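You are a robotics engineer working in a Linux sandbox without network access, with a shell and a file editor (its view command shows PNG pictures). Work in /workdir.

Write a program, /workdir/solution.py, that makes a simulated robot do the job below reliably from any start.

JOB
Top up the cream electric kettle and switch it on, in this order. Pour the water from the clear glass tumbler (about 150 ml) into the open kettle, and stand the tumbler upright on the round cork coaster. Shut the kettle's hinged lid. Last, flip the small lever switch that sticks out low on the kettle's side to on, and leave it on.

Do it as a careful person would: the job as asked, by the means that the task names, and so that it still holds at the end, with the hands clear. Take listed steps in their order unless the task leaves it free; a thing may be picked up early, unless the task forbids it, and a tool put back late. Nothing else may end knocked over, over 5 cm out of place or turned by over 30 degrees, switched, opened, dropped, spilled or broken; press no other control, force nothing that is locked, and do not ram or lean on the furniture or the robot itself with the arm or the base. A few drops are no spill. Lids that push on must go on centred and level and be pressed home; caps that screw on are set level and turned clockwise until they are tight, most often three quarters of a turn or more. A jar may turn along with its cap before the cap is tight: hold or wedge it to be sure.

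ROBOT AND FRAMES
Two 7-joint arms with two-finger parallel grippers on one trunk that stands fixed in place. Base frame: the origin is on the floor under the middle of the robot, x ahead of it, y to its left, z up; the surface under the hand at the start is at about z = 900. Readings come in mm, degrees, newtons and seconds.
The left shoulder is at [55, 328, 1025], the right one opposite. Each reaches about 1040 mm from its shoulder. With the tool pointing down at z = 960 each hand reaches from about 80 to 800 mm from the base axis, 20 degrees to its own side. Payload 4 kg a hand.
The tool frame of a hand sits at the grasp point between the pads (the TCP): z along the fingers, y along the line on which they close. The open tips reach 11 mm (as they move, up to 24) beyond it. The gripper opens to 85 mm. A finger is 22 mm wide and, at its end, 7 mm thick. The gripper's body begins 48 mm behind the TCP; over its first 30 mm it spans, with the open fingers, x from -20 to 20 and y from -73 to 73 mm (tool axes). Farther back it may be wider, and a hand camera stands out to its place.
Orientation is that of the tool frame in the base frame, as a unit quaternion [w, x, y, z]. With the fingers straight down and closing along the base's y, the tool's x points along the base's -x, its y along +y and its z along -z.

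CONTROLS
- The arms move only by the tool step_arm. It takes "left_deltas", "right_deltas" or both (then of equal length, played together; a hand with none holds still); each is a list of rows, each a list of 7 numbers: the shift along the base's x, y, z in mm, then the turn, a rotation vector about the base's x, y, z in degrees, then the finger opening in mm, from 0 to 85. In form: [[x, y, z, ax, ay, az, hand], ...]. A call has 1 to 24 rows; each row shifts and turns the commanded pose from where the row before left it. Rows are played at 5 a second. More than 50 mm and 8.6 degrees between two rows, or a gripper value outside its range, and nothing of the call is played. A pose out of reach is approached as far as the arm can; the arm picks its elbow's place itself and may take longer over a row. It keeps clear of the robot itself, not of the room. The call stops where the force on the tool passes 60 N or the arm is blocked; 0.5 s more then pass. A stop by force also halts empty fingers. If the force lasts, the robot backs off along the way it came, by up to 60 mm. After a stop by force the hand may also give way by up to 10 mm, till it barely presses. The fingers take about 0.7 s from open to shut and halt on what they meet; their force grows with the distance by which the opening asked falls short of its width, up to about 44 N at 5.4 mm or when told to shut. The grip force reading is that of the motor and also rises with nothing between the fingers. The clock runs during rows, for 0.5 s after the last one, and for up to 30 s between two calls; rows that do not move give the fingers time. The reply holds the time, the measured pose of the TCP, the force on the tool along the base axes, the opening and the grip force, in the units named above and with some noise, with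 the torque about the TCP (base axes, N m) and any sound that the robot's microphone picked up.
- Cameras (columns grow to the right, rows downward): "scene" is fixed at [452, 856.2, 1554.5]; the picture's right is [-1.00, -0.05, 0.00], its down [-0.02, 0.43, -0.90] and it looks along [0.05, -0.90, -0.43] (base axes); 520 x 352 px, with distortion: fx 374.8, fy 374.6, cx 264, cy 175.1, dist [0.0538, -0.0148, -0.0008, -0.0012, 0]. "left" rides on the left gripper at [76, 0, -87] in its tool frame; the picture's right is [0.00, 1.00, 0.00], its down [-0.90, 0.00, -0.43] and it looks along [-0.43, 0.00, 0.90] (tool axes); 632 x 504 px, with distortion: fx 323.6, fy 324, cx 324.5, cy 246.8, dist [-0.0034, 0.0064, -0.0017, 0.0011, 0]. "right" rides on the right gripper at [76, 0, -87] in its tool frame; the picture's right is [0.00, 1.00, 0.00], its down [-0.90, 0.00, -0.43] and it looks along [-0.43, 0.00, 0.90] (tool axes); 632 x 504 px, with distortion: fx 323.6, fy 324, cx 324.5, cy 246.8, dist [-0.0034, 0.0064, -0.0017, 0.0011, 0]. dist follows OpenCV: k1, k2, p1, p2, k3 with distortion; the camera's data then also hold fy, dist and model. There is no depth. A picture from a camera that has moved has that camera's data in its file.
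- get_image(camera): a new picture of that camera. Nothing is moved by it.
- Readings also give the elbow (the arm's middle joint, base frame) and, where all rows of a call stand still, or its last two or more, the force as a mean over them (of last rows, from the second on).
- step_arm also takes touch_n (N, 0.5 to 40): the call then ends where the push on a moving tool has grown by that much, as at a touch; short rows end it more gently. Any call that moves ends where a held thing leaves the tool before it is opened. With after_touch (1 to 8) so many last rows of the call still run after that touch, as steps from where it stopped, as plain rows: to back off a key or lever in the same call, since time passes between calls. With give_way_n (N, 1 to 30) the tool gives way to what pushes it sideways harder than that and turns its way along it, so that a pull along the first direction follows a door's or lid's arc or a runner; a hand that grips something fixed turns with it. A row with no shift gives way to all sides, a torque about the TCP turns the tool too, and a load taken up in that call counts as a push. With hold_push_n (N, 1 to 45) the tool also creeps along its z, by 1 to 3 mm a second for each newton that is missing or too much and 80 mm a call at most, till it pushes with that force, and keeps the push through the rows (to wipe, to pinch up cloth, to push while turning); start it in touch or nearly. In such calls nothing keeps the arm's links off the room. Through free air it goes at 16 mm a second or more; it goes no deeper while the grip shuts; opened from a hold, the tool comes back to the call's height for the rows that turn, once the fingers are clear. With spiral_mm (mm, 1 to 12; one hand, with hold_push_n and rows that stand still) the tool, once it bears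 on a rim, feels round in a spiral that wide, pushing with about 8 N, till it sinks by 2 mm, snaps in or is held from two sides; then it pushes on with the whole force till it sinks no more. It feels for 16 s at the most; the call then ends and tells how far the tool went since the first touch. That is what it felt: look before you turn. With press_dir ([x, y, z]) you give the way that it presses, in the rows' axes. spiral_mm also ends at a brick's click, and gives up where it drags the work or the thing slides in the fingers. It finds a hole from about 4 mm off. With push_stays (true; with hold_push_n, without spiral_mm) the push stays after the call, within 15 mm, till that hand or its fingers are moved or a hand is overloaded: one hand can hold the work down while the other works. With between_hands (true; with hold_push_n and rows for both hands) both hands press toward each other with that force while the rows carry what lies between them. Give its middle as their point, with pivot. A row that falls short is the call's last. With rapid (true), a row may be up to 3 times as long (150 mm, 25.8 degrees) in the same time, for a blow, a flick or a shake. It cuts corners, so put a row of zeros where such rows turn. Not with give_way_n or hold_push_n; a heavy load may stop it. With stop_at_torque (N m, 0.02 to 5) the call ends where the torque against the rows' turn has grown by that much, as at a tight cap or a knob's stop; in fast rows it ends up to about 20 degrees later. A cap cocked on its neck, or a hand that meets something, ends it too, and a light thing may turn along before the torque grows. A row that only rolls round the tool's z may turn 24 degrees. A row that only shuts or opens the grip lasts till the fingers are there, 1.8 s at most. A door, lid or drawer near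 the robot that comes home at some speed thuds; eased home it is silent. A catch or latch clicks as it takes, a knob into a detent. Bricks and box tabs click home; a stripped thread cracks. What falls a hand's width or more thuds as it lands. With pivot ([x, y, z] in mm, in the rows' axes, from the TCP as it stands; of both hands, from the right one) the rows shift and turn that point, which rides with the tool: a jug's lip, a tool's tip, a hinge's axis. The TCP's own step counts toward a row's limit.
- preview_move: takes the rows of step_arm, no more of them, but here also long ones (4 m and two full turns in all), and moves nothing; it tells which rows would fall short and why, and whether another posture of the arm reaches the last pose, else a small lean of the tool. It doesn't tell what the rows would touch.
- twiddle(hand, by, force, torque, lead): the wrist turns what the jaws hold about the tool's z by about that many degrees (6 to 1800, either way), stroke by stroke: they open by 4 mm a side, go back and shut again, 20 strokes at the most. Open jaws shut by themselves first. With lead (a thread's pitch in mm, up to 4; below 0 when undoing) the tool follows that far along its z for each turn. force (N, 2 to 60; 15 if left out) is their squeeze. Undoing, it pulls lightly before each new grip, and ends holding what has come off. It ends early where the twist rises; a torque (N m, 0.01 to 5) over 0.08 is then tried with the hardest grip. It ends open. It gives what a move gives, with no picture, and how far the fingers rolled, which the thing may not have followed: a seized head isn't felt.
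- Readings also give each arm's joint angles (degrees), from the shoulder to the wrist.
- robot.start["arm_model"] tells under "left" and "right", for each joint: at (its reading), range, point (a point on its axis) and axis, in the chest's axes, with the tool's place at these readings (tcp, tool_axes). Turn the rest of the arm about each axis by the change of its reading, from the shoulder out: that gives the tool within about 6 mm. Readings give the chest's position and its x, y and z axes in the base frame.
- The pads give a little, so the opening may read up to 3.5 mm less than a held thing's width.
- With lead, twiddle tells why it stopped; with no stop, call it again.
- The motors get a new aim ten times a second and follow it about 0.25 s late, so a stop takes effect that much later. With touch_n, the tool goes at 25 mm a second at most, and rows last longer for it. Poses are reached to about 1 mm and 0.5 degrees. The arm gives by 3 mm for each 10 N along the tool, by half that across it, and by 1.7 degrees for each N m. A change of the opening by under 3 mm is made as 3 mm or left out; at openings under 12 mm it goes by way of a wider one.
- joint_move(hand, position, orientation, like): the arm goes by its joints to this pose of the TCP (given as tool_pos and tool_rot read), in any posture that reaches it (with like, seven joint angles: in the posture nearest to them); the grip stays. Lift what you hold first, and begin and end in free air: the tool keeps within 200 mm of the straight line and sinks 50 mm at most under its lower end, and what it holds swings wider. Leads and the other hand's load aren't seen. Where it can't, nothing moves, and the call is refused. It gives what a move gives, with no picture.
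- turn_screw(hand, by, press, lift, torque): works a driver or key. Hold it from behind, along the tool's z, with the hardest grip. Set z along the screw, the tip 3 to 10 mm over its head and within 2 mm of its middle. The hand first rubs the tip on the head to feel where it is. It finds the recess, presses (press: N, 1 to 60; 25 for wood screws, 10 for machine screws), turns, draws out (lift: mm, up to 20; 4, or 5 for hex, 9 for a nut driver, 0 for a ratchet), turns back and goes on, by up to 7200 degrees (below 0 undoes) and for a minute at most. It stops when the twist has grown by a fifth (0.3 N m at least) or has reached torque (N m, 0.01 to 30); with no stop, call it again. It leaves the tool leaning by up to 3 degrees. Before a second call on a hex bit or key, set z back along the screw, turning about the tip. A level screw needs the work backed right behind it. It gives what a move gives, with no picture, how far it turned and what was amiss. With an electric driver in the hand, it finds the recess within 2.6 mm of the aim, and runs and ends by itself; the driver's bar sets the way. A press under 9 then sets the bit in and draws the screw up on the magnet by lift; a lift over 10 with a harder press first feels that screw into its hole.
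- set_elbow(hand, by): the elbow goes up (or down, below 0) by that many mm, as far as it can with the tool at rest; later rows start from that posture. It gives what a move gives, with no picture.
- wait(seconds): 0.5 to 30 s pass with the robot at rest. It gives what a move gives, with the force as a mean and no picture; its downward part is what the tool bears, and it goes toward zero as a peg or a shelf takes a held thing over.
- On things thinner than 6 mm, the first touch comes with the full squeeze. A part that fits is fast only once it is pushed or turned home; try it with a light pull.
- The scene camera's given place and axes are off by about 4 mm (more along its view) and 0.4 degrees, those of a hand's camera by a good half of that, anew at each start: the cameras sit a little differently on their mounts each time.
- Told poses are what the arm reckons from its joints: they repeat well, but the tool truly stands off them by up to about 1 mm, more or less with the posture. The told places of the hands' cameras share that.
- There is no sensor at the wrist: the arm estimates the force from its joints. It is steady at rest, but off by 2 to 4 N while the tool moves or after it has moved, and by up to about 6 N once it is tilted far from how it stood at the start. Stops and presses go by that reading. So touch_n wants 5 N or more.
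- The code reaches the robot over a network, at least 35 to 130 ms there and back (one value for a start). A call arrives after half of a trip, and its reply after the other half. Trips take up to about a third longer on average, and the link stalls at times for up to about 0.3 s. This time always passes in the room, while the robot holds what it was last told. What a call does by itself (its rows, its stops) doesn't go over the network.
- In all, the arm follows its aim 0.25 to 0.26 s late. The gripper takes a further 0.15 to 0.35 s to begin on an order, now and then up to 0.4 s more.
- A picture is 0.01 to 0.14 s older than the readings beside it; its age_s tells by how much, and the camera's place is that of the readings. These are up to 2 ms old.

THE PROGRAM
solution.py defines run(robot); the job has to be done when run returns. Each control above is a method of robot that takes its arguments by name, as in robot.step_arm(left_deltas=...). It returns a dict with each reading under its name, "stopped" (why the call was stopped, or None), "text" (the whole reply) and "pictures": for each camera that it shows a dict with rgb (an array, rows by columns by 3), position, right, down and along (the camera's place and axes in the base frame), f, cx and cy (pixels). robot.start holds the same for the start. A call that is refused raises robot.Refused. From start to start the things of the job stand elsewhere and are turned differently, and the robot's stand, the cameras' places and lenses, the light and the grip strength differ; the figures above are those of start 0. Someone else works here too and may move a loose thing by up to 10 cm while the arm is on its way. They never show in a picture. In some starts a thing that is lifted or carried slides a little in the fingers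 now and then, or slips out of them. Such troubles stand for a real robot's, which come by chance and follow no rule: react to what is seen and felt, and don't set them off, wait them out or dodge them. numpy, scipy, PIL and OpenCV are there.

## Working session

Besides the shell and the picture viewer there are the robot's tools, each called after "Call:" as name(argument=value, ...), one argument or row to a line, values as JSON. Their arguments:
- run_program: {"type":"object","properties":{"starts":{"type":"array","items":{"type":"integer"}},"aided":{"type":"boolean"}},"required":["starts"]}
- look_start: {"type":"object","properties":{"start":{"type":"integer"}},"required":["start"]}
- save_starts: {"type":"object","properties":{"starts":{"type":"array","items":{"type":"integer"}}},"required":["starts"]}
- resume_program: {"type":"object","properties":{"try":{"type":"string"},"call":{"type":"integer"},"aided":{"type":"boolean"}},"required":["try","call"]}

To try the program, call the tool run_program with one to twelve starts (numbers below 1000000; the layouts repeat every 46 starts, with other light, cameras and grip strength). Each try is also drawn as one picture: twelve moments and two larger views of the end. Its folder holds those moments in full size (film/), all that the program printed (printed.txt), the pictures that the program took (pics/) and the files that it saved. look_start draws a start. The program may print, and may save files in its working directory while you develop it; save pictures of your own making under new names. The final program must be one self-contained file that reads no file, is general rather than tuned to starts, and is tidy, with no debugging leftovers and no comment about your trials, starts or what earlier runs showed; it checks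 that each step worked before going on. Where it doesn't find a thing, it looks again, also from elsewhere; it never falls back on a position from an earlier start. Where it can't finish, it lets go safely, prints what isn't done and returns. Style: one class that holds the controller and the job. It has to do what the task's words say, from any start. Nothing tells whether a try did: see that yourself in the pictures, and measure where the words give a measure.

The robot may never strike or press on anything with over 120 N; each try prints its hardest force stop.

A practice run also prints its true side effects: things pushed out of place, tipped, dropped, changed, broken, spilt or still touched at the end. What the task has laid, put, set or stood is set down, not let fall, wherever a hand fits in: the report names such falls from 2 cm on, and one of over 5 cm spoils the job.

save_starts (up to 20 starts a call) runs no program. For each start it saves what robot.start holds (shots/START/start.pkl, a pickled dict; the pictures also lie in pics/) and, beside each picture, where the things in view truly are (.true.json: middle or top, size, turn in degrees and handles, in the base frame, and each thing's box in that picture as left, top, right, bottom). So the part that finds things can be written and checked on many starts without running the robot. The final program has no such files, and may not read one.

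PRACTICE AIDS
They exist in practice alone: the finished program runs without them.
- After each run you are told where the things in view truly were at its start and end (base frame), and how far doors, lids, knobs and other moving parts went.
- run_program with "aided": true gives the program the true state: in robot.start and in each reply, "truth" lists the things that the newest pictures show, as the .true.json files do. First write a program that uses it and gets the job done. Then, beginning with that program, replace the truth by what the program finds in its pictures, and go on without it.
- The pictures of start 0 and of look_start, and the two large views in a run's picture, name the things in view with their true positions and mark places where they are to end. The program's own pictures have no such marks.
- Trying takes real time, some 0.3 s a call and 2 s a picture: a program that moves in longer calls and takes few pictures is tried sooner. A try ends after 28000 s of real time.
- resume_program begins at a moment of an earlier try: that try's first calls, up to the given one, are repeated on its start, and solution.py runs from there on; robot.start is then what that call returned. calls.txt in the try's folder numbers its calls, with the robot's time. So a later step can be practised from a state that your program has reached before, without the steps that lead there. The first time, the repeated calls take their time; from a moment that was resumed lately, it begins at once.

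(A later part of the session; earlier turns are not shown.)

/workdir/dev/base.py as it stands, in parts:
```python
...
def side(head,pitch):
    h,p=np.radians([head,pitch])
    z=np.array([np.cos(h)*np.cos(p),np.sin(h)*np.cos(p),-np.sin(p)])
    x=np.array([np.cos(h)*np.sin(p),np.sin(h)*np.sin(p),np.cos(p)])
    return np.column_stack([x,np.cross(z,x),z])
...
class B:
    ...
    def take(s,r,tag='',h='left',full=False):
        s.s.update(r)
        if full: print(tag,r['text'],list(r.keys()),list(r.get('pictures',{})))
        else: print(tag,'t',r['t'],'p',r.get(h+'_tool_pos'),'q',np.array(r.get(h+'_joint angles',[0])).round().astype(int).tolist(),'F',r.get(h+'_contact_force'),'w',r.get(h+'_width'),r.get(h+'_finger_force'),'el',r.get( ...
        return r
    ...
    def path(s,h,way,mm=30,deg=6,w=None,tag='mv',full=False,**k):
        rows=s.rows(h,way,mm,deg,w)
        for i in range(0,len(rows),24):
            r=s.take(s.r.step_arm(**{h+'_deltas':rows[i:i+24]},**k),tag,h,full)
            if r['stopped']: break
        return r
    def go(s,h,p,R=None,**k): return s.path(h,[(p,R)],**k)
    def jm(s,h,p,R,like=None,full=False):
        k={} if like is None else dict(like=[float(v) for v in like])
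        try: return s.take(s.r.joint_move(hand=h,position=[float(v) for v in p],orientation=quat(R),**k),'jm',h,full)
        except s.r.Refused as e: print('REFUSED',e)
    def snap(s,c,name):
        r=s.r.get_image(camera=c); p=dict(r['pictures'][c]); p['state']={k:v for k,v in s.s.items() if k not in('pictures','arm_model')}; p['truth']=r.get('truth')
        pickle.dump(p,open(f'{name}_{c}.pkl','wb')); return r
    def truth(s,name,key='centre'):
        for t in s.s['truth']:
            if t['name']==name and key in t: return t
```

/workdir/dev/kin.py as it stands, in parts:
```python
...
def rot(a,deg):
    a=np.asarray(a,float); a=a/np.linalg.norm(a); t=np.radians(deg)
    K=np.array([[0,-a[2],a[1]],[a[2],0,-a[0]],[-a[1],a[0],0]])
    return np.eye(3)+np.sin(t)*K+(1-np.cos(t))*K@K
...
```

```bash
cd /workdir && ls runs/003_start3 runs/003_start3/pics runs/003_start3/film; cut -c1-420 runs/003_start3/printed.txt | head -90; cat runs/003_start3/calls.txt | cut -c1-200; cat > dev/show.py <<'E'
import sys,pickle,cv2,numpy as np
ims=[]
for f in sys.argv[2:]:
    im=pickle.load(open(f,'rb'))['rgb'][:,:,::-1] if f.endswith('pkl') else cv2.imread(f)
    im=(255*(im/255.)**0.7).astype(np.uint8); cv2.putText(im,f.split('/')[-1][:-4],(5,16),0,0.5,(0,255,255),1); ims.append(im)
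h=max(i.shape[0] for i in ims); w=max(i.shape[1] for i in ims)
ims=[cv2.copyMakeBorder(i,0,h-i.shape[0],0,w-i.shape[1],0) for i in ims]
n=3 if len(ims)>4 or len(ims)==3 else min(2,len(ims))
while len(ims)%n: ims.append(ims[0]*0)
cv2.imwrite(sys.argv[1],np.vstack([np.hstack(ims[i:i+n]) for i in range(0,len(ims),n)]))
E
cd runs/003_start3; python3 ../../dev/show.py ../../dev/m1.png a_right.pkl b_left.pkl c_left.pkl d_left.pkl e_right.pkl d_scene.pkl
```

```text
runs/003_start3:
a_right.pkl
b_left.pkl
b_scene.pkl
c_left.pkl
calls.txt
d_left.pkl
d_scene.pkl
e_right.pkl
e_scene.pkl
film
film.png
pics
printed.txt
solution.py

runs/003_start3/film:
00_0s.png
01_8s.png
02_8s.png
03_9s.png
04_9s.png
05_14s.png
06_14s.png
07_27s.png
08_27s.png
09_27s.png
10_27s.png
11_27s.png

runs/003_start3/pics:
000_left.json
000_left.png
000_right.json
000_right.png
000_scene.json
000_scene.png
002_right.json
002_right.png
005_left.json
005_left.png
006_scene.json
006_scene.png
009_left.json
009_left.png
011_left.json
011_left.png
012_scene.json
012_scene.png
016_right.json
016_right.png
017_scene.json
017_scene.png
<class 'list'> [{'name': 'tumbler', 'centre': [305.0, -217.0, 946.0], 'size': [80.0, 78.0, 92.0], 'yaw': -121.0, 'tilt': 0, 'foot_top_z': [900.0, 992.0]}, {'name': 'electric kettle', 'centre': [746.0, -140.0, 1014.0], 'size': [219.0, 156.0, 196.0], 'yaw': -140.0, 'tilt': 0, 'foot_top_z': [916.0, 1112.0], 'handles'
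mv t: 3.0
left_tool_pos: [373.6, 335.5, 1129.0]
left_tool_rot: [0.0, 0.0, 1.0, 0.0]
left_contact_force: [-0.5, 0.5, -0.2]
left_torque: [-0.09, -0.06, 0.01]
left_width: 85.3
left_finger_force: 0.1
left_joint angles: [107.9, -32.0, 67.4, 92.9, 29.7, 99.3, 141.1]
left_elbow: [135.9, 535.1, 1385.0]
right_tool_pos: [373.0, -335.1, 1275.5]
right_tool_rot: [-0.001, 0.001, 1.0, 0.0]
right_contact_force: [-0.2, -0.1, -0.6]
right_torque: [-0.05, 0.03, 0.0]
right_width: 85.3
right_finger_force: 0.2
right_joint angles: [-141.8, -7.8, -125.5, 57.9, -7.1, 117.5, -167.3]
right_elbow: [99.1, -280.0, 1441.0]
right hand out of reach, approached as far as the arm can: row 6 (row 6: joint 6 at its end (1 is at the shoulder); short by 26.0 mm and 0.0 degrees)
right joints allow a turn about the tool's z of: [0.0, -340.0]
chest position: [-0.0, 0.1, 1024.8]
chest axes: [[1.0, 0.0, 0.0], [0.0, 1.0, 0.0], [0.0, 0.0, 1.0]] ['stopped', 'text', 't', 'left_tool_pos', 'left_tool_rot', 'left_contact_force', 'left_torque', 'left_width', 'left_finger_force', 'left_joint angles', 'left_elbow', 'right_tool_pos', 'right_tool_rot', 'right_contact_force', 'right_torque', 'right_width', 'right_finger_force', 'right_joint angles', 'right_elbow', 'right hand out of reach, approached as f
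taken ['stopped', 'text', 'taken', 'truth', 'pictures']
jm t: 8.5
left_tool_pos: [400.3, 100.5, 1280.2]
left_tool_rot: [0.147, 0.791, -0.555, 0.212]
left_contact_force: [-0.4, 1.0, -0.3]
left_torque: [-0.15, -0.08, -0.26]
left_width: 85.3
left_finger_force: 0.1
left_joint angles: [16.3, 0.3, 0.1, 70.6, -23.7, 90.2, 49.9]
left_elbow: [64.0, 334.9, 1445.9]
right_tool_pos: [373.1, -335.1, 1275.4]
right_tool_rot: [-0.001, 0.001, 1.0, 0.0]
right_contact_force: [-0.6, 0.2, -0.7]
right_torque: [-0.12, 0.05, 0.01]
right_width: 85.3
right_finger_force: 0.0
right_joint angles: [-141.8, -7.8, -125.4, 57.9, -7.1, 117.5, -167.3]
right_elbow: [98.9, -279.0, 1440.8]
chest position: [-0.0, 0.1, 1024.8]
chest axes: [[1.0, 0.0, 0.0], [0.0, 1.0, 0.0], [0.0, 0.0, 1.0]] ['stopped', 'text', 't', 'left_tool_pos', 'left_tool_rot', 'left_contact_force', 'left_torque', 'left_width', 'left_finger_force', 'left_joint angles', 'left_elbow', 'right_tool_pos', 'right_tool_rot', 'right_contact_force', 'right_torque', 'right_width', 'right_finger_force', 'right_joint angles', 'right_elbow', 'chest position', 'chest axes', 'truth', 
{'stopped': None, 'text': 'left hand would fall short: row 2 (row 2: joint 4 at its end (1 is at the shoulder); short by 489.0 mm and 0.0 degrees; no clear posture reaches the last pose from here)', 'left hand would fall short': 'row 2 (row 2: joint 4 at its end (1 is at the shoulder); short by 489.0 mm and 0.0 degrees; no clear posture reaches the last pose from here)', 'truth': [{'name': 'tumbler', 'centre': [305.0
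mv t 10.8 p [579.9, 19.6, 1300.0] q [26, 8, -2, 71, -7, 51, 9] F [-2.1, 1.1, 0.7] w 85.3 0.0 el [118.0, 308.1, 1441.0]  
mv t 13.3 p [639.5, -20.6, 1080.7] q [56, 23, 28, 105, 12, -5, -23] F [-2.5, 0.4, 0.9] w 85.3 0.1 el [158.0, 196.2, 1411.9]  
mv t 15.9 p [560.6, 20.3, 1298.3] q [26, 6, -4, 74, -4, 51, 6] F [-0.1, 0.4, -0.5] w 85.3 0.0 el [102.0, 315.0, 1442.9]  
jm t 26.7 p [520.0, -280.3, 1330.0] q [25, -9, 28, 82, -20, 62, 32] F [0.4, -0.9, -0.1] w 85.3 0.1 el [3.0, -363.0, 1439.9]  
1 3.0 s step_arm
2 3.1 s get_image
3 8.5 s joint_move
4 8.6 s get_image
5 8.7 s get_image
6 8.8 s preview_move
7 10.8 s step_arm
8 11.0 s get_image
9 13.3 s step_arm
10 13.6 s get_image
11 13.7 s get_image
12 15.9 s step_arm
13 26.7 s joint_move
14 26.8 s get_image
15 27.0 s get_image
```

View /workdir/dev/m1.png

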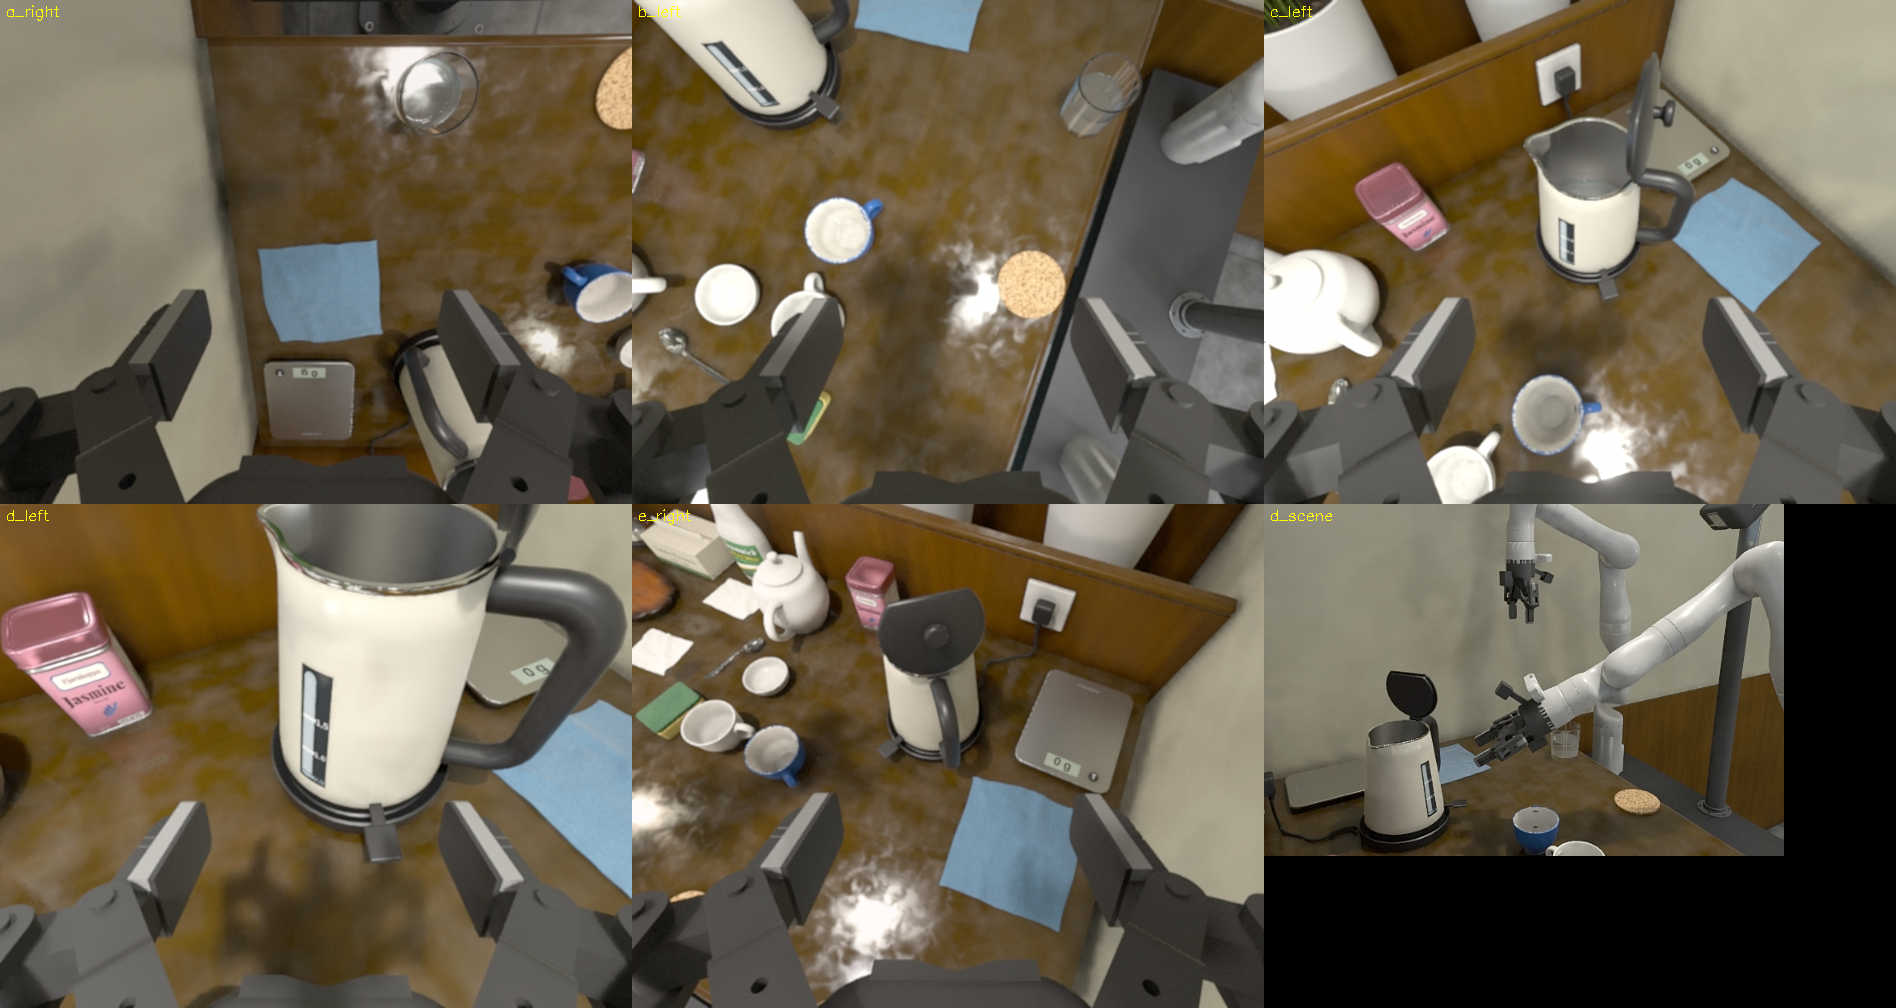

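```bash
cd /workdir && cat dev/base.py > solution.py; cat >> solution.py <<'E'
def run(robot):
    b=B(robot)
    T=np.array(b.truth('tumbler')['centre'])
    b.jm('right',[400,-330,1330],side(25,45),like=[0,-10,0,90,0,50,20])
    b.jm('left',[400,100,1280],side(-70,60),like=[10,0,0,90,30,30,0])
    b.snap('left','a')
    R=side(-85,20); g=np.array([T[0],T[1],948.]); d=R[:,2]*[1,1,0]; d/=np.linalg.norm(d)
    b.go('left',g-d*120+[0,0,120],side(-85,35)); b.snap('left','b')
    b.go('left',g-d*90+[0,0,20],R); b.snap('left','c')
    b.go('left',g-d*45,R); b.snap('left','d')
    b.go('left',g,R,mm=8,touch_n=6); b.snap('left','e')
    print(b.truth('tumbler'))
    b.go('left',g,R,w=0); b.take(robot.wait(seconds=0.5),'w');b.snap('left','f'); print(b.truth('tumbler'))
    b.go('left',g+[0,0,60],R,mm=12); b.take(robot.wait(seconds=0.5),'w'); b.snap('left','g'); print(b.truth('tumbler'))
    b.go('left',[520,-90,1150],side(-50,20),mm=20); b.snap('left','h'); b.snap('right','h'); b.snap('scene','h'); print(b.truth('tumbler'))
    b.go('left',[720,10,1200],side(-40,20),mm=20); b.snap('left','i'); b.snap('right','i'); b.snap('scene','i'); print(b.truth('tumbler'))
    b.go('right',[520,-200,1300],side(40,5),mm=40); b.snap('right','j')
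E
```

```text
(no output)
```

Call:
run_program(
  starts=[3],
  aided=true,
)

```text
start 3: the program ran to its end; ended at 43 s after 27 calls; force stops 0; side effects: glass is still touched; picture: runs/004_start3/film.png
truly, at the start (base frame, mm): tumbler middle [305.0, -217.0, 946.0], turned -121.0 degrees; electric kettle middle [746.0, -140.0, 1014.0], turned -140.0 degrees; coaster top [297.0, 58.0, 906.0], turned -123.0 degrees; kettle lid middle [729.0, -155.0, 1172.0], turned to 82.0 degrees (shut 0.0, open 82.0); kettle switch middle [665.0, -82.0, 938.0], turned to 0.0 degrees (shut 0.0, open 14.0); sponge middle [570.0, 335.0, 916.0]; teacup middle [575.0, 200.0, 931.0], turned -70.0 degrees; blue cloth middle [614.0, -339.0, 901.0], its own corners [[509.0, -255.0, 902.0], [526.0, -442.0, 902.0], [714.0, -416.0, 901.0], [693.0, -232.0, 902.0]], 95% lying open; coaster middle [297.0, 58.0, 903.0], turned -123.0 degrees; teacup middle [570.0, 70.0, 931.0], turned -120.0 degrees; creased tissue middle [667.0, 496.0, 902.0], its own corners [[617.0, 549.0, 903.0], [626.0, 437.0, 900.0], [718.0, 443.0, 902.0], [711.0, 554.0, 902.0]], 100% lying open; dip dish middle [705.0, 220.0, 915.0], turned -90.0 degrees; teaspoon middle [720.0, 330.0, 907.0], turned -20.0 degrees
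truly, at the end (base frame, mm): tumbler middle [719.0, 9.0, 1174.0], turned -71.0 degrees; electric kettle middle [746.0, -140.0, 1014.0], turned -140.0 degrees; coaster top [297.0, 58.0, 906.0], turned -123.0 degrees; kettle lid middle [729.0, -155.0, 1172.0], turned to 82.0 degrees (shut 0.0, open 82.0); kettle switch middle [665.0, -82.0, 938.0], turned to 0.0 degrees (shut 0.0, open 14.0); teacup middle [570.0, 70.0, 931.0], turned -120.0 degrees; lid middle [955.0, 110.0, 1007.0], turned -85.0 degrees; kettle base middle [770.0, -120.0, 911.0], turned -140.0 degrees; teapot lid middle [882.0, 269.0, 1029.0], turned -160.0 degrees; dip dish middle [705.0, 220.0, 915.0], turned -90.0 degrees; tea tin middle [955.0, 110.0, 956.0], turned -85.0 degrees; teacup middle [575.0, 200.0, 931.0], turned -70.0 degrees; teapot middle [885.0, 270.0, 959.0], turned -160.0 degrees; kettle plug middle [1010.0, -230.0, 1010.0], turned -90.0 degrees; kettle base cord middle [952.0, -194.0, 917.0]; blue cloth middle [614.0, -339.0, 901.0], its own corners [[509.0, -255.0, 902.0], [526.0, -442.0, 902.0], [714.0, -416.0, 901.0], [693.0, -232.0, 902.0]], 95% lying open
truly, parts that move: kettle lid turns from 0 (shut) to 82 (open) degrees: 82 at the start, 82 to 82 on the way, 82 at the end; kettle switch turns from 0 (shut) to 14 (open) degrees: 0 at the start, 0 to 0 on the way, 0 at the end
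jm t 10.3 p [400.6, -329.9, 1329.3] q [6, -20, 20, 85, -21, 78, 38] F [0.5, -1.0, -0.4] w 85.3 0.0 el [-78.0, -351.0, 1422.1]  
jm t 15.7 p [400.1, 100.0, 1279.6] q [16, 0, 0, 71, -24, 90, 50] F [-2.0, 0.3, 0.6] w 85.3 0.1 el [63.9, 333.9, 1446.1]  
mv t 18.6 p [294.5, -98.0, 1068.6] q [29, 5, -12, 125, -82, 35, 110] F [-0.3, 0.2, -0.2] w 85.3 0.0 el [90.7, 319.0, 1443.9]  
mv t 20.7 p [297.7, -127.3, 968.4] q [40, 32, 3, 139, -129, 66, 171] F [-0.3, 0.5, 1.4] w 85.3 0.1 el [232.8, 192.0, 1383.1]  
mv t 21.8 p [301.2, -172.2, 947.4] q [47, 36, 4, 134, -136, 64, 171] F [-0.3, 1.4, 0.2] w 85.3 0.1 el [234.2, 151.0, 1364.0]  
mv t 24.3 p [303.9, -217.7, 948.6] q [54, 37, 6, 128, -139, 60, 166] F [1.3, 1.8, -0.2] w 85.3 0.0 el [215.1, 125.0, 1357.9]  
{'name': 'tumbler', 'centre': [305.0, -217.0, 946.0], 'size': [80.0, 78.0, 92.0], 'yaw': -121.0, 'tilt': 0, 'foot_top_z': [900.0, 992.0]}
mv t 26.7 p [305.0, -216.2, 948.2] q [54, 38, 6, 128, -139, 61, 167] F [-0.4, 0.1, -0.5] w 75.9 38.3 el [215.1, 125.0, 1357.9]  
w t 27.8 p [305.1, -216.4, 948.6] q [54, 38, 6, 128, -139, 61, 167] F [-0.4, 0.1, -0.4] w 75.9 37.9 el [215.1, 125.0, 1357.9]  
{'name': 'tumbler', 'centre': [305.0, -217.0, 947.0], 'size': [80.0, 78.0, 92.0], 'yaw': -121.0, 'tilt': 0, 'foot_top_z': [901.0, 993.0]}
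mv t 30.3 p [305.7, -217.0, 1007.2] q [54, 28, 6, 126, -134, 52, 158] F [-0.2, 0.1, -5.0] w 75.9 38.2 el [183.0, 171.0, 1394.1]  
w t 31.4 p [305.7, -217.0, 1007.5] q [54, 28, 6, 126, -134, 52, 158] F [-0.2, 0.1, -4.9] w 75.9 38.6 el [182.9, 171.1, 1395.0]  
{'name': 'tumbler', 'centre': [305.0, -218.0, 1006.0], 'size': [80.0, 78.0, 92.0], 'yaw': -121.0, 'tilt': 0, 'foot_top_z': [960.0, 1053.0]}
mv t 35.3 p [519.5, -89.6, 1149.6] q [47, 11, 13, 115, -133, 21, 138] F [-0.2, 0.5, -3.8] w 78.3 38.2 el [117.9, 274.9, 1438.2]  
{'name': 'tumbler', 'centre': [518.0, -89.0, 1124.0], 'size': [80.0, 78.0, 92.0], 'yaw': -84.0, 'tilt': 1, 'foot_top_z': [1077.0, 1171.0]}
mv t 39.4 p [720.6, 10.1, 1201.0] q [25, 23, 12, 88, -90, 27, 94] F [-0.9, 0.9, -3.9] w 78.0 36.9 el [211.1, 266.1, 1412.3]  
{'name': 'tumbler', 'centre': [720.0, 10.0, 1174.0], 'size': [80.0, 78.0, 92.0], 'yaw': -71.0, 'tilt': 1, 'foot_top_z': [1127.0, 1222.0]}
mv t 43.0 p [504.2, -226.8, 1301.3] q [39, -20, 42, 116, -71, 35, 92] F [1.5, -0.1, 1.1] w 85.3 0.0 el [-45.9, -424.1, 1421.0] stopped in row 8 (right hand): the arm was blocked (upper arm on something outside); the commanded pose is now the measured one
```

```bash
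cd /workdir/runs/004_start3; python3 ../../dev/show.py ../../dev/m1.png c_left.pkl e_left.pkl g_left.pkl h_left.pkl i_left.pkl j_right.pkl
```

```text
(no output)
```

View /workdir/dev/m1.png

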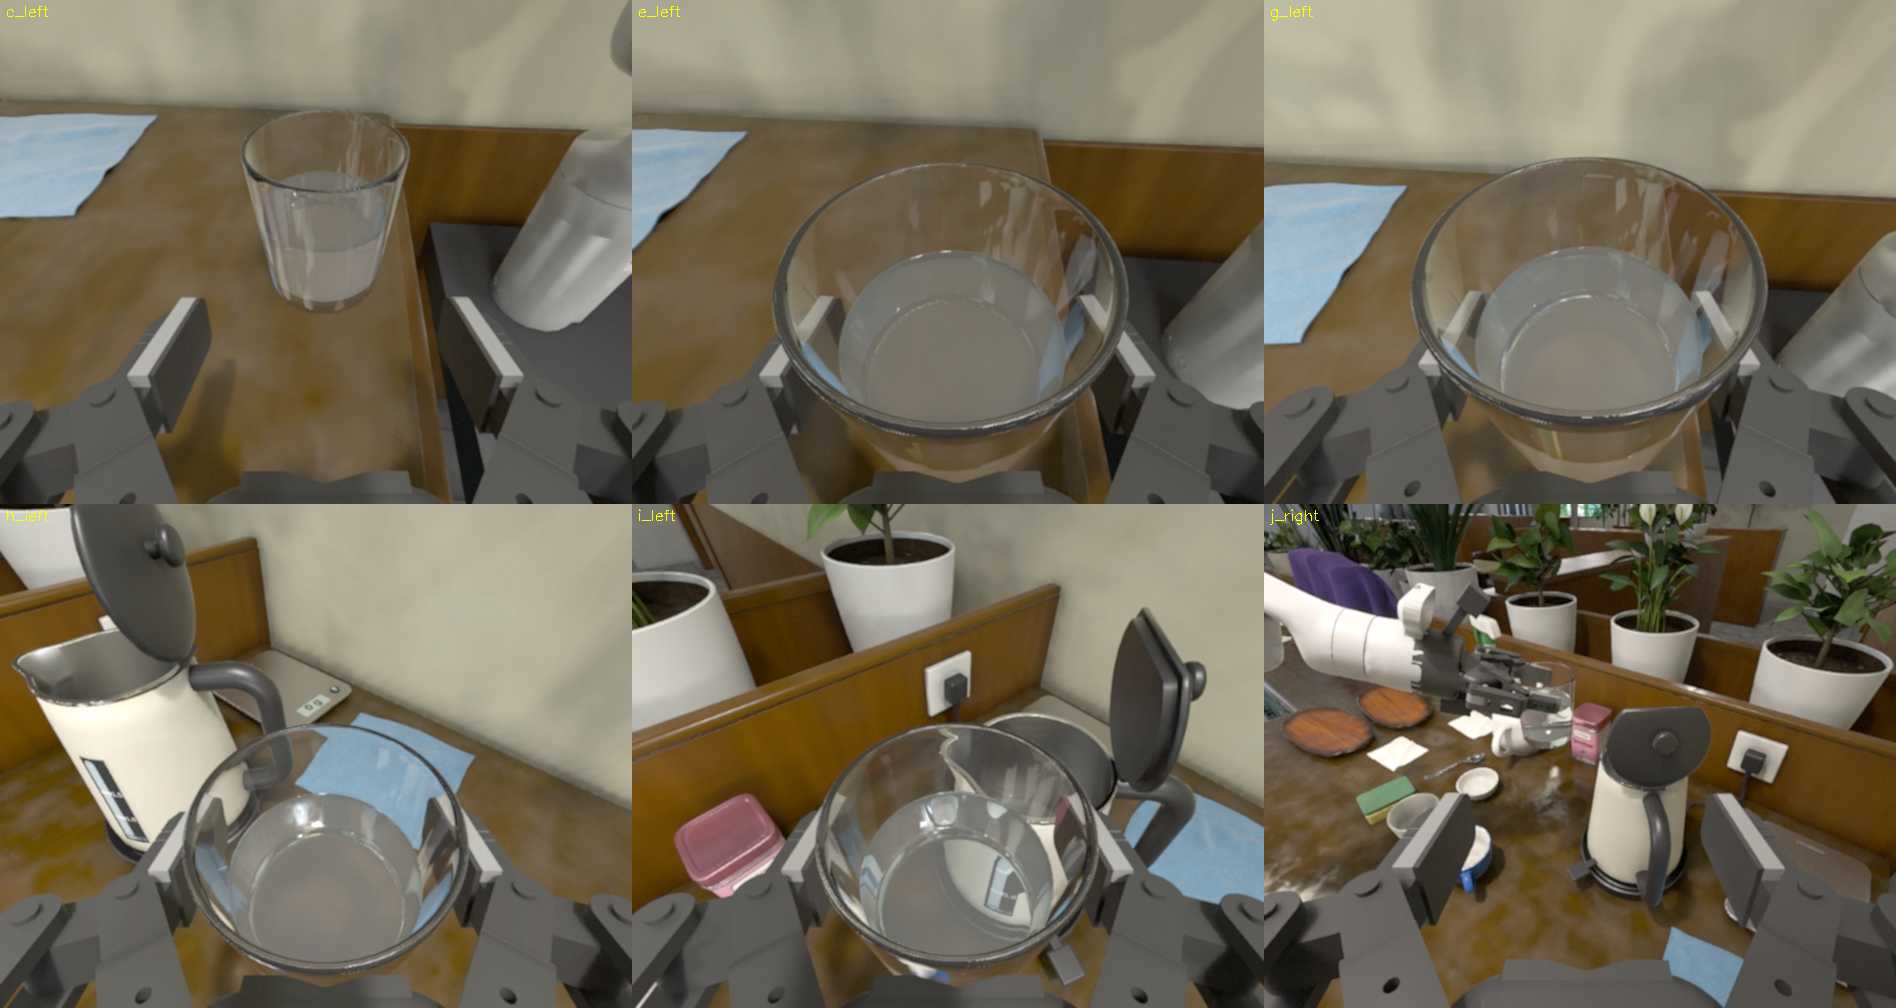

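```bash
cd /workdir && cat > dev/vis.py <<'E'
import numpy as np, cv2, pickle
def load(f): return pickle.load(open(f,'rb'))
def proj(c,X):
    X=np.asarray(X,float)-c['position']; z=X@c['along']; x=X@c['right']/z; y=X@c['down']/z
    k1,k2,p1,p2,k3=c['dist']; r2=x*x+y*y; g=1+k1*r2+k2*r2*r2+k3*r2**3
    return np.stack([c['f']*(x*g+2*p1*x*y+p2*(r2+2*x*x))+c['cx'],c['fy']*(y*g+p1*(r2+2*y*y)+2*p2*x*y)+c['cy']],-1)
def ray(c,uv):
    K=np.array([[c['f'],0,c['cx']],[0,c['fy'],c['cy']],[0,0,1]])
    n=cv2.undistortPoints(np.array(uv,float).reshape(-1,1,2),K,np.array(c['dist'],float)).reshape(-1,2)
    return n[:,:1]*c['right']+n[:,1:]*c['down']+c['along']
def onplane(c,uv,z):
    d=ray(c,uv); return c['position']+d*((z-c['position'][2])/d[:,2])[:,None]
def ring(r,z,c=(0,0),n=90):
    a=np.linspace(0,2*np.pi,n); return np.stack([c[0]+r*np.cos(a),c[1]+r*np.sin(a),z+0*a],1)
def draw(c,curves,box=None,k=3,gam=0.6):
    im=(255*(c['rgb'][:,:,::-1]/255.)**gam).astype(np.uint8)
    x0,y0,x1,y1=box or (0,0,im.shape[1],im.shape[0])
    im=cv2.resize(im[y0:y1,x0:x1],None,fx=k,fy=k,interpolation=cv2.INTER_CUBIC)
    for X in curves:
        for u in (proj(c,X)-[x0,y0]+.5)*k-.5:
            if np.abs(u).max()<1e4: cv2.circle(im,(int(round(u[0])),int(round(u[1]))),1,(0,0,255),-1)
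    return im
def hcat(ims):
    h=max(i.shape[0] for i in ims); return np.hstack([cv2.copyMakeBorder(i,0,h-i.shape[0],0,0,0) for i in ims])
def vcat(ims):
    w=max(i.shape[1] for i in ims); return np.vstack([cv2.copyMakeBorder(i,0,0,0,w-i.shape[1],0) for i in ims])
def planeview(c,o,ex,ey,xr,yr,s=0.33,gam=0.6,grid=20):
    xs=np.arange(xr[0],xr[1],s); ys=np.arange(yr[1],yr[0],-s)
    X=np.array(o)+xs[None,:,None]*np.array(ex)+ys[:,None,None]*np.array(ey)
    uv=proj(c,X).astype(np.float32); im=cv2.remap((255*(c['rgb'][:,:,::-1]/255.)**gam).astype(np.uint8),uv[...,0],uv[...,1],cv2.INTER_CUBIC)
    ov=im.copy()
    for x in range(int(np.ceil(xr[0]/grid))*grid,int(xr[1]),grid):
        u=int((x-xr[0])/s); cv2.line(ov,(u,0),(u,im.shape[0]),(0,255,0),1); cv2.putText(im,str(x),(u+1,10),0,0.35,(0,255,255))
    for y in range(int(np.ceil(yr[0]/grid))*grid,int(yr[1]),grid):
        v=int((yr[1]-y)/s); cv2.line(ov,(0,v),(im.shape[1],v),(0,255,0),1); cv2.putText(im,str(y),(0,v-2),0,0.35,(0,255,255))
    return cv2.addWeighted(im,.75,ov,.25,0)
E
cat > dev/t2.py <<'E'
import sys; sys.path.insert(0,'dev')
from vis import *
u=np.array([np.cos(np.radians(40)),np.sin(np.radians(40)),0]); v=np.array([-u[1],u[0],0]); z=np.array([0,0,1.]); K=np.array([770,-120,0.])
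c=load('runs/003_start3/c_left.pkl'); d=load('runs/003_start3/d_left.pkl'); e=load('runs/003_start3/e_right.pkl'); i=load('runs/004_start3/i_left.pkl');h=load('runs/004_start3/h_left.pkl')
w=u*np.cos(np.radians(82))+z*np.sin(np.radians(82)); P=K-62*u+1115*z
sd=np.array([np.cos(np.radians(160)),np.sin(np.radians(160)),0]); st=np.array([-sd[1],sd[0],0])
A=planeview(c,K+1112*z,-u,-v,(-100,100),(-90,90),0.4)
B=planeview(c,K,-u,z,(-100,150),(1030,1240),0.4)
C=planeview(e,P,-v,w,(-80,80),(-20,120),0.4)
D=planeview(d,K+942*z,st,-sd,(-50,50),(-140,-50),0.25,grid=10)
g=load('runs/004_start3/c_left.pkl'); T=np.array([305,-217,0.])
E_=draw(g,[ring(39,992,T,50),ring(34,900,T,40)],(220,90,430,330),2)
F=draw(d,[ring(62,1112,K),ring(89.5,900,K),ring(89.5,915,K),ring(78,930,K)],(200,0,632,380),1.5)
cv2.imwrite('dev/m1.png',vcat([hcat([A,B,C]),hcat([D,E_,F])]))
s=load('runs/003_start3/a_right.pkl'); print(onplane(s,[[208,40],[232,260],[256,450],[600,38]],900).round())
print(onplane(c,[[60,240],[400,90]],900).round())
E
python3 dev/t2.py
```

```text
[[ 239. -477.  900.]
 [ 540. -485.  900.]
 [1026. -492.  900.]
 [ 240.   -4.  900.]]
[[1031.  266.  900.]
 [ 972. -466.  900.]]
```

View /workdir/dev/m1.png

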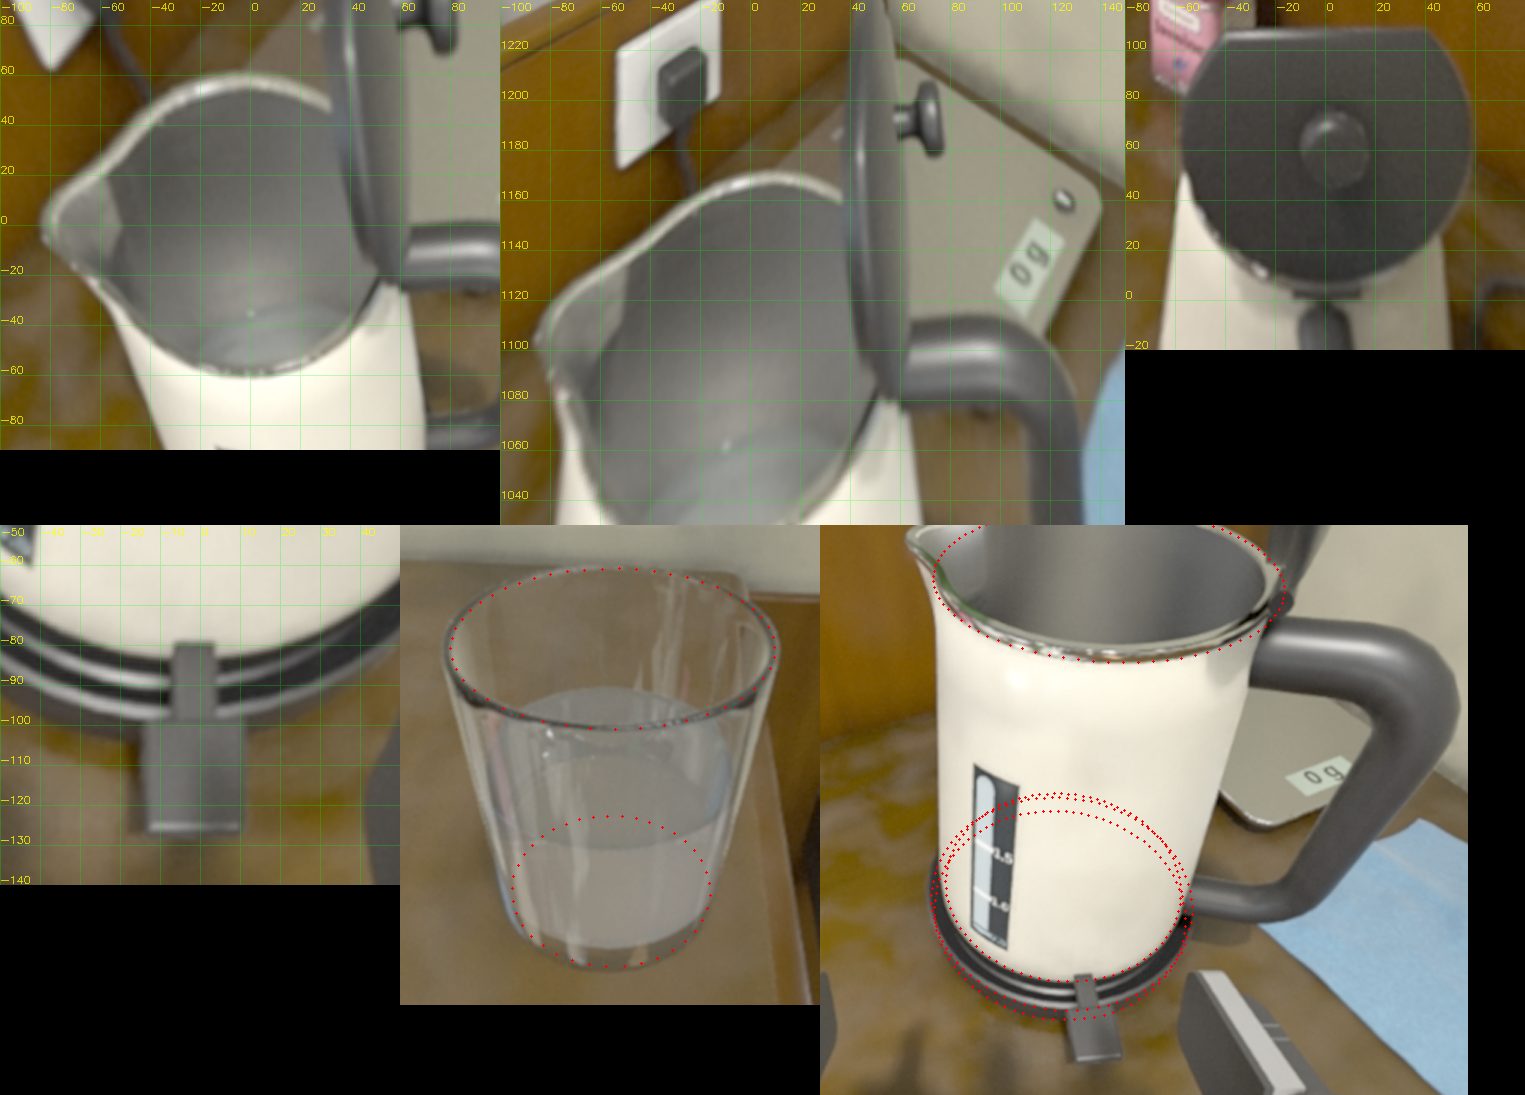

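```bash
cd /workdir && cat > dev/t3.py <<'E'
import sys; sys.path.insert(0,'dev')
from kin import *
np.set_printoptions(precision=0,suppress=True,linewidth=200)
def D(a): return np.array([np.cos(np.radians(a)),np.sin(np.radians(a)),0])
Z=np.array([0,0,1.])
balls=[(0,s*y,z,r) for s in(1,-1) for y,z,r in((41,5,12),(41,-15,12),(48,-35,16),(56,-55,17),(54,-75,17))]+[(0,0,-95,40),(0,0,-130,42),(0,0,-170,47),(0,0,-220,47),(-47,0,-100,22),(81,0,-98,24),(68,25,-162,26),(68,-25,-162,26)]
balls=np.array(balls,float)
def kettle_pts(yaw):
    u=D(yaw+180); v=np.cross(Z,u); P=[]
    for z in range(1000,1113,14):
        for a in range(0,360,8): P.append(D(a)*(60.5+(1112-z)*0.096)+Z*z)
    P+=[u*r+v*w+Z*1112 for r,w in((83,0),(72,12),(72,-12))]
    w=u*np.cos(np.radians(82))+Z*np.sin(np.radians(82)); n=np.cross(v,w)
    for a in np.arange(0,109,6):
        for b in np.arange(-60,61,6):
            if (a-62)**2+b*b<61**2:
                for t in (-5,7): P.append(-62*u+1115*Z+w*a+v*b+n*t)
    return np.array(P)
from scipy.spatial import cKDTree
tree=cKDTree(kettle_pts(-140))
S=np.array([55,328,1025.])
def evalp(K,psi,delta,phi,above,Hf,rho=20,lat=8,verbose=False):
    out=[]
    for th in (0,30,45,60,75,90,105,118):
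        Rt=rot(np.cross(Z,D(psi)),th); R=Rt@side(psi+delta,phi); a=Rt@Z
        L=-D(psi)*rho+D(psi-90)*lat+Z*(1112+Hf(th))
        rim=L-Rt@D(psi)*39; tcp=rim-a*above
        c=tcp+balls[:,:3]@R.T; cg=(tree.query(c)[0]-balls[:,3])
        T=np.array([rim-a*t+Rt@D(b)*(40-t*.06) for t in(0,23,46,69,92) for b in range(0,360,15)])
        ct=tree.query(T)[0].min(); wr=np.linalg.norm(tcp+K-310*R[:,2]-S)
        out.append((th,cg.min(),cg.argmin(),ct,wr))
    o=np.array(out)
    if verbose: print(o)
    return o[:,1].min(),o[:,3].min(),o[:,4].max()
Hf=lambda th: np.interp(th,[0,30,45,60,90,118],[112,100,86,70,48,40])
for phi in (12,20):
 for above in (52,25):
  print('phi',phi,'above',above)
  for psi in (-120,-135,-150,-165,-180):
    print('  psi',psi,' | '.join('d%d: %3.0f %3.0f %3.0f'%(d,*evalp(np.array([820,-170,0]),psi,d,phi,above,Hf)) for d in (80,90,100,110,120,130)))
evalp(np.array([820,-170,0]),-160,110,20,52,Hf,verbose=True)
E
python3 dev/t3.py
```

```text
phi 12 above 52
  psi -120 d80: -10  17 654 | d90: -13  17 638 | d100: -14  17 642 | d110: -14  17 660 | d120: -17  17 690 | d130: -22  17 728
  psi -135 d80:  -2  20 695 | d90:  -1  20 667 | d100:  -0  20 653 | d110:  -1  20 652 | d120: -10  20 671 | d130: -13  20 707
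  psi -150 d80:  12  20 760 | d90:  16  20 721 | d100:  10  20 692 | d110:   1  20 693 | d120:  -9  20 722 | d130: -13  20 758
  psi -165 d80:  30  20 839 | d90:  20  20 792 | d100:   8  20 751 | d110:  -1  20 758 | d120: -11  20 787 | d130: -13  20 820
  psi -180 d80:  28  19 922 | d90:  15  19 871 | d100:   6  19 822 | d110:  -3  19 833 | d120: -10  19 858 | d130: -12  19 886
phi 12 above 25
  psi -120 d80:  -1  17 662 | d90:   1  17 647 | d100:  -1  17 652 | d110:  -9  17 669 | d120: -13  17 698 | d130: -15  17 736
  psi -135 d80:   1  20 701 | d90:  -0  20 676 | d100:  -3  20 662 | d110:  -6  20 662 | d120: -12  20 673 | d130: -19  20 699
  psi -150 d80:  12  20 768 | d90:  12  20 730 | d100:   6  20 700 | d110:  -4  20 681 | d120: -13  20 706 | d130: -13  20 743
  psi -165 d80:  27  20 846 | d90:  16  20 800 | d100:   6  20 759 | d110:  -5  20 737 | d120: -13  20 766 | d130: -13  20 800
  psi -180 d80:  27  19 928 | d90:  16  19 878 | d100:   6  19 830 | d110:  -5  19 809 | d120: -14  19 835 | d130: -14  19 863
phi 20 above 52
  psi -120 d80: -16  17 677 | d90: -19  17 663 | d100: -21  17 668 | d110: -21  17 685 | d120: -22  17 712 | d130: -23  17 747
  psi -135 d80: -18  20 715 | d90: -14  20 691 | d100: -16  20 679 | d110: -18  20 678 | d120: -19  20 689 | d130: -20  20 711
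  psi -150 d80:  -3  20 779 | d90:  -1  20 743 | d100:   1  20 715 | d110:   0  20 697 | d120: -12  20 705 | d130: -12  20 740
  psi -165 d80:  15  20 854 | d90:  19  20 810 | d100:   8  20 771 | d110:   0  20 739 | d120: -11  20 759 | d130: -12  20 791
  psi -180 d80:  26  19 933 | d90:  15  19 885 | d100:   7  19 839 | d110:  -5  19 797 | d120: -11  19 823 | d130: -12  19 850
phi 20 above 25
  psi -120 d80: -12  17 687 | d90:  -9  17 673 | d100:  -5  17 678 | d110:  -7  17 695 | d120: -13  17 722 | d130: -16  17 757
  psi -135 d80:  -3  20 725 | d90:  -5  20 702 | d100:  -9  20 689 | d110: -12  20 689 | d120: -13  20 699 | d130: -15  20 721
  psi -150 d80:  -0  20 788 | d90:  -0  20 753 | d100:  -2  20 725 | d110:  -7  20 707 | d120: -12  20 701 | d130: -14  20 726
  psi -165 d80:  13  20 862 | d90:  12  20 819 | d100:   4  20 780 | d110:  -8  20 749 | d120: -13  20 739 | d130: -12  20 773
  psi -180 d80:  22  19 941 | d90:  12  19 893 | d100:   4  19 847 | d110:  -8  19 806 | d120: -13  19 800 | d130: -12  19 828
[[  0.  29.   3.  20. 723.]
 [ 30.  43.   4.  23. 694.]
 [ 45.  25.   4.  29. 683.]
 [ 60.   9.   4.  40. 678.]
 [ 75.   2.   4.  47. 679.]
 [ 90.   0.   4.  49. 686.]
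 [105.   5.   3.  35. 698.]
 [118.  10.  15.  23. 710.]]
```

```bash
cd /workdir && cat > dev/t4.py <<'E'
exec(open('dev/t3.py').read().split('Hf=lambda')[0])
Hf=lambda th: np.interp(th,[0,30,45,60,90,118],[112,100,86,70,50,42])
def one(K,th,psi,delta,phi,above,rho=18,lat=6):
    Rt=rot(np.cross(Z,D(psi)),th); R=Rt@side(psi+delta,phi); a=Rt@Z
    L=-D(psi)*rho+D(psi-90)*lat+Z*(1112+Hf(th))
    rim=L-Rt@D(psi)*39; tcp=rim-a*above
    c=tcp+balls[:,:3]@R.T; cg=(tree.query(c)[0]-balls[:,3])
    return cg.min(),np.linalg.norm(tcp+K-310*R[:,2]-S),cg.argmin()
for K in ([820,-170,0],[770,-220,0]):
 K=np.array(K)
 for phi,above in ((10,52),(15,52),(20,52),(20,25)):
  print(K,'phi',phi,'above',above)
  s=''
  for th in (0,45,60,75,90,105,118):
    best=max(((min(c,25)-max(0,w-712)*2-0.02*abs(d-90)-0.02*abs(p+140),p,d,c,w,i) for p in range(-190,-100,4) for d in range(50,130,4) for c,w,i in [one(K,th,p,d,phi,above)]))
    s+='  %d: psi %d d %d c %.0f(%d) w %.0f |'%(th,best[1],best[2],best[3],best[5],best[4])
  print(s)
E
python3 dev/t4.py
```

```text
[ 820 -170    0] phi 10 above 52
  0: psi -138 d 90 c 27(3) w 672 |  45: psi -138 d 90 c 28(3) w 667 |  60: psi -138 d 86 c 25(3) w 671 |  75: psi -142 d 86 c 27(3) w 675 |  90: psi -150 d 86 c 25(15) w 691 |  105: psi -158 d 90 c 28(15) w 707 |  118: psi -158 d 90 c 28(15) w 699 |
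[ 820 -170    0] phi 15 above 52
  0: psi -138 d 90 c 27(3) w 685 |  45: psi -138 d 90 c 31(3) w 670 |  60: psi -138 d 86 c 26(3) w 671 |  75: psi -142 d 78 c 26(15) w 693 |  90: psi -158 d 86 c 24(15) w 706 |  105: psi -162 d 90 c 23(15) w 705 |  118: psi -166 d 86 c 26(15) w 711 |
[ 820 -170    0] phi 20 above 52
  0: psi -138 d 90 c 26(3) w 701 |  45: psi -138 d 90 c 34(3) w 677 |  60: psi -138 d 86 c 27(3) w 674 |  75: psi -158 d 86 c 25(3) w 711 |  90: psi -162 d 90 c 17(15) w 700 |  105: psi -166 d 94 c 18(15) w 705 |  118: psi -170 d 86 c 22(15) w 709 |
[ 820 -170    0] phi 20 above 25
  0: psi -138 d 90 c 26(3) w 711 |  45: psi -138 d 90 c 35(4) w 677 |  60: psi -138 d 90 c 26(15) w 661 |  75: psi -162 d 86 c 25(15) w 708 |  90: psi -166 d 86 c 17(15) w 699 |  105: psi -174 d 82 c 22(15) w 713 |  118: psi -178 d 78 c 25(3) w 711 |
[ 770 -220    0] phi 10 above 52
  0: psi -138 d 90 c 27(3) w 648 |  45: psi -138 d 90 c 28(3) w 644 |  60: psi -138 d 86 c 25(3) w 648 |  75: psi -142 d 86 c 27(3) w 651 |  90: psi -150 d 86 c 25(15) w 664 |  105: psi -158 d 90 c 28(15) w 678 |  118: psi -158 d 90 c 28(15) w 671 |
[ 770 -220    0] phi 15 above 52
  0: psi -138 d 90 c 27(3) w 661 |  45: psi -138 d 90 c 31(3) w 649 |  60: psi -138 d 86 c 26(3) w 650 |  75: psi -142 d 78 c 26(15) w 672 |  90: psi -162 d 86 c 27(3) w 693 |  105: psi -166 d 90 c 26(3) w 693 |  118: psi -166 d 90 c 28(15) w 685 |
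[ 770 -220    0] phi 20 above 52
  0: psi -138 d 90 c 26(3) w 678 |  45: psi -138 d 90 c 34(3) w 658 |  60: psi -138 d 86 c 27(3) w 656 |  75: psi -158 d 86 c 25(3) w 686 |  90: psi -170 d 86 c 23(3) w 708 |  105: psi -174 d 86 c 26(3) w 707 |  118: psi -174 d 90 c 26(3) w 700 |
[ 770 -220    0] phi 20 above 25
  0: psi -138 d 90 c 26(3) w 688 |  45: psi -138 d 90 c 35(4) w 660 |  60: psi -138 d 90 c 26(15) w 646 |  75: psi -162 d 86 c 25(15) w 683 |  90: psi -174 d 82 c 25(3) w 708 |  105: psi -178 d 78 c 26(15) w 703 |  118: psi -178 d 78 c 25(3) w 682 |
```

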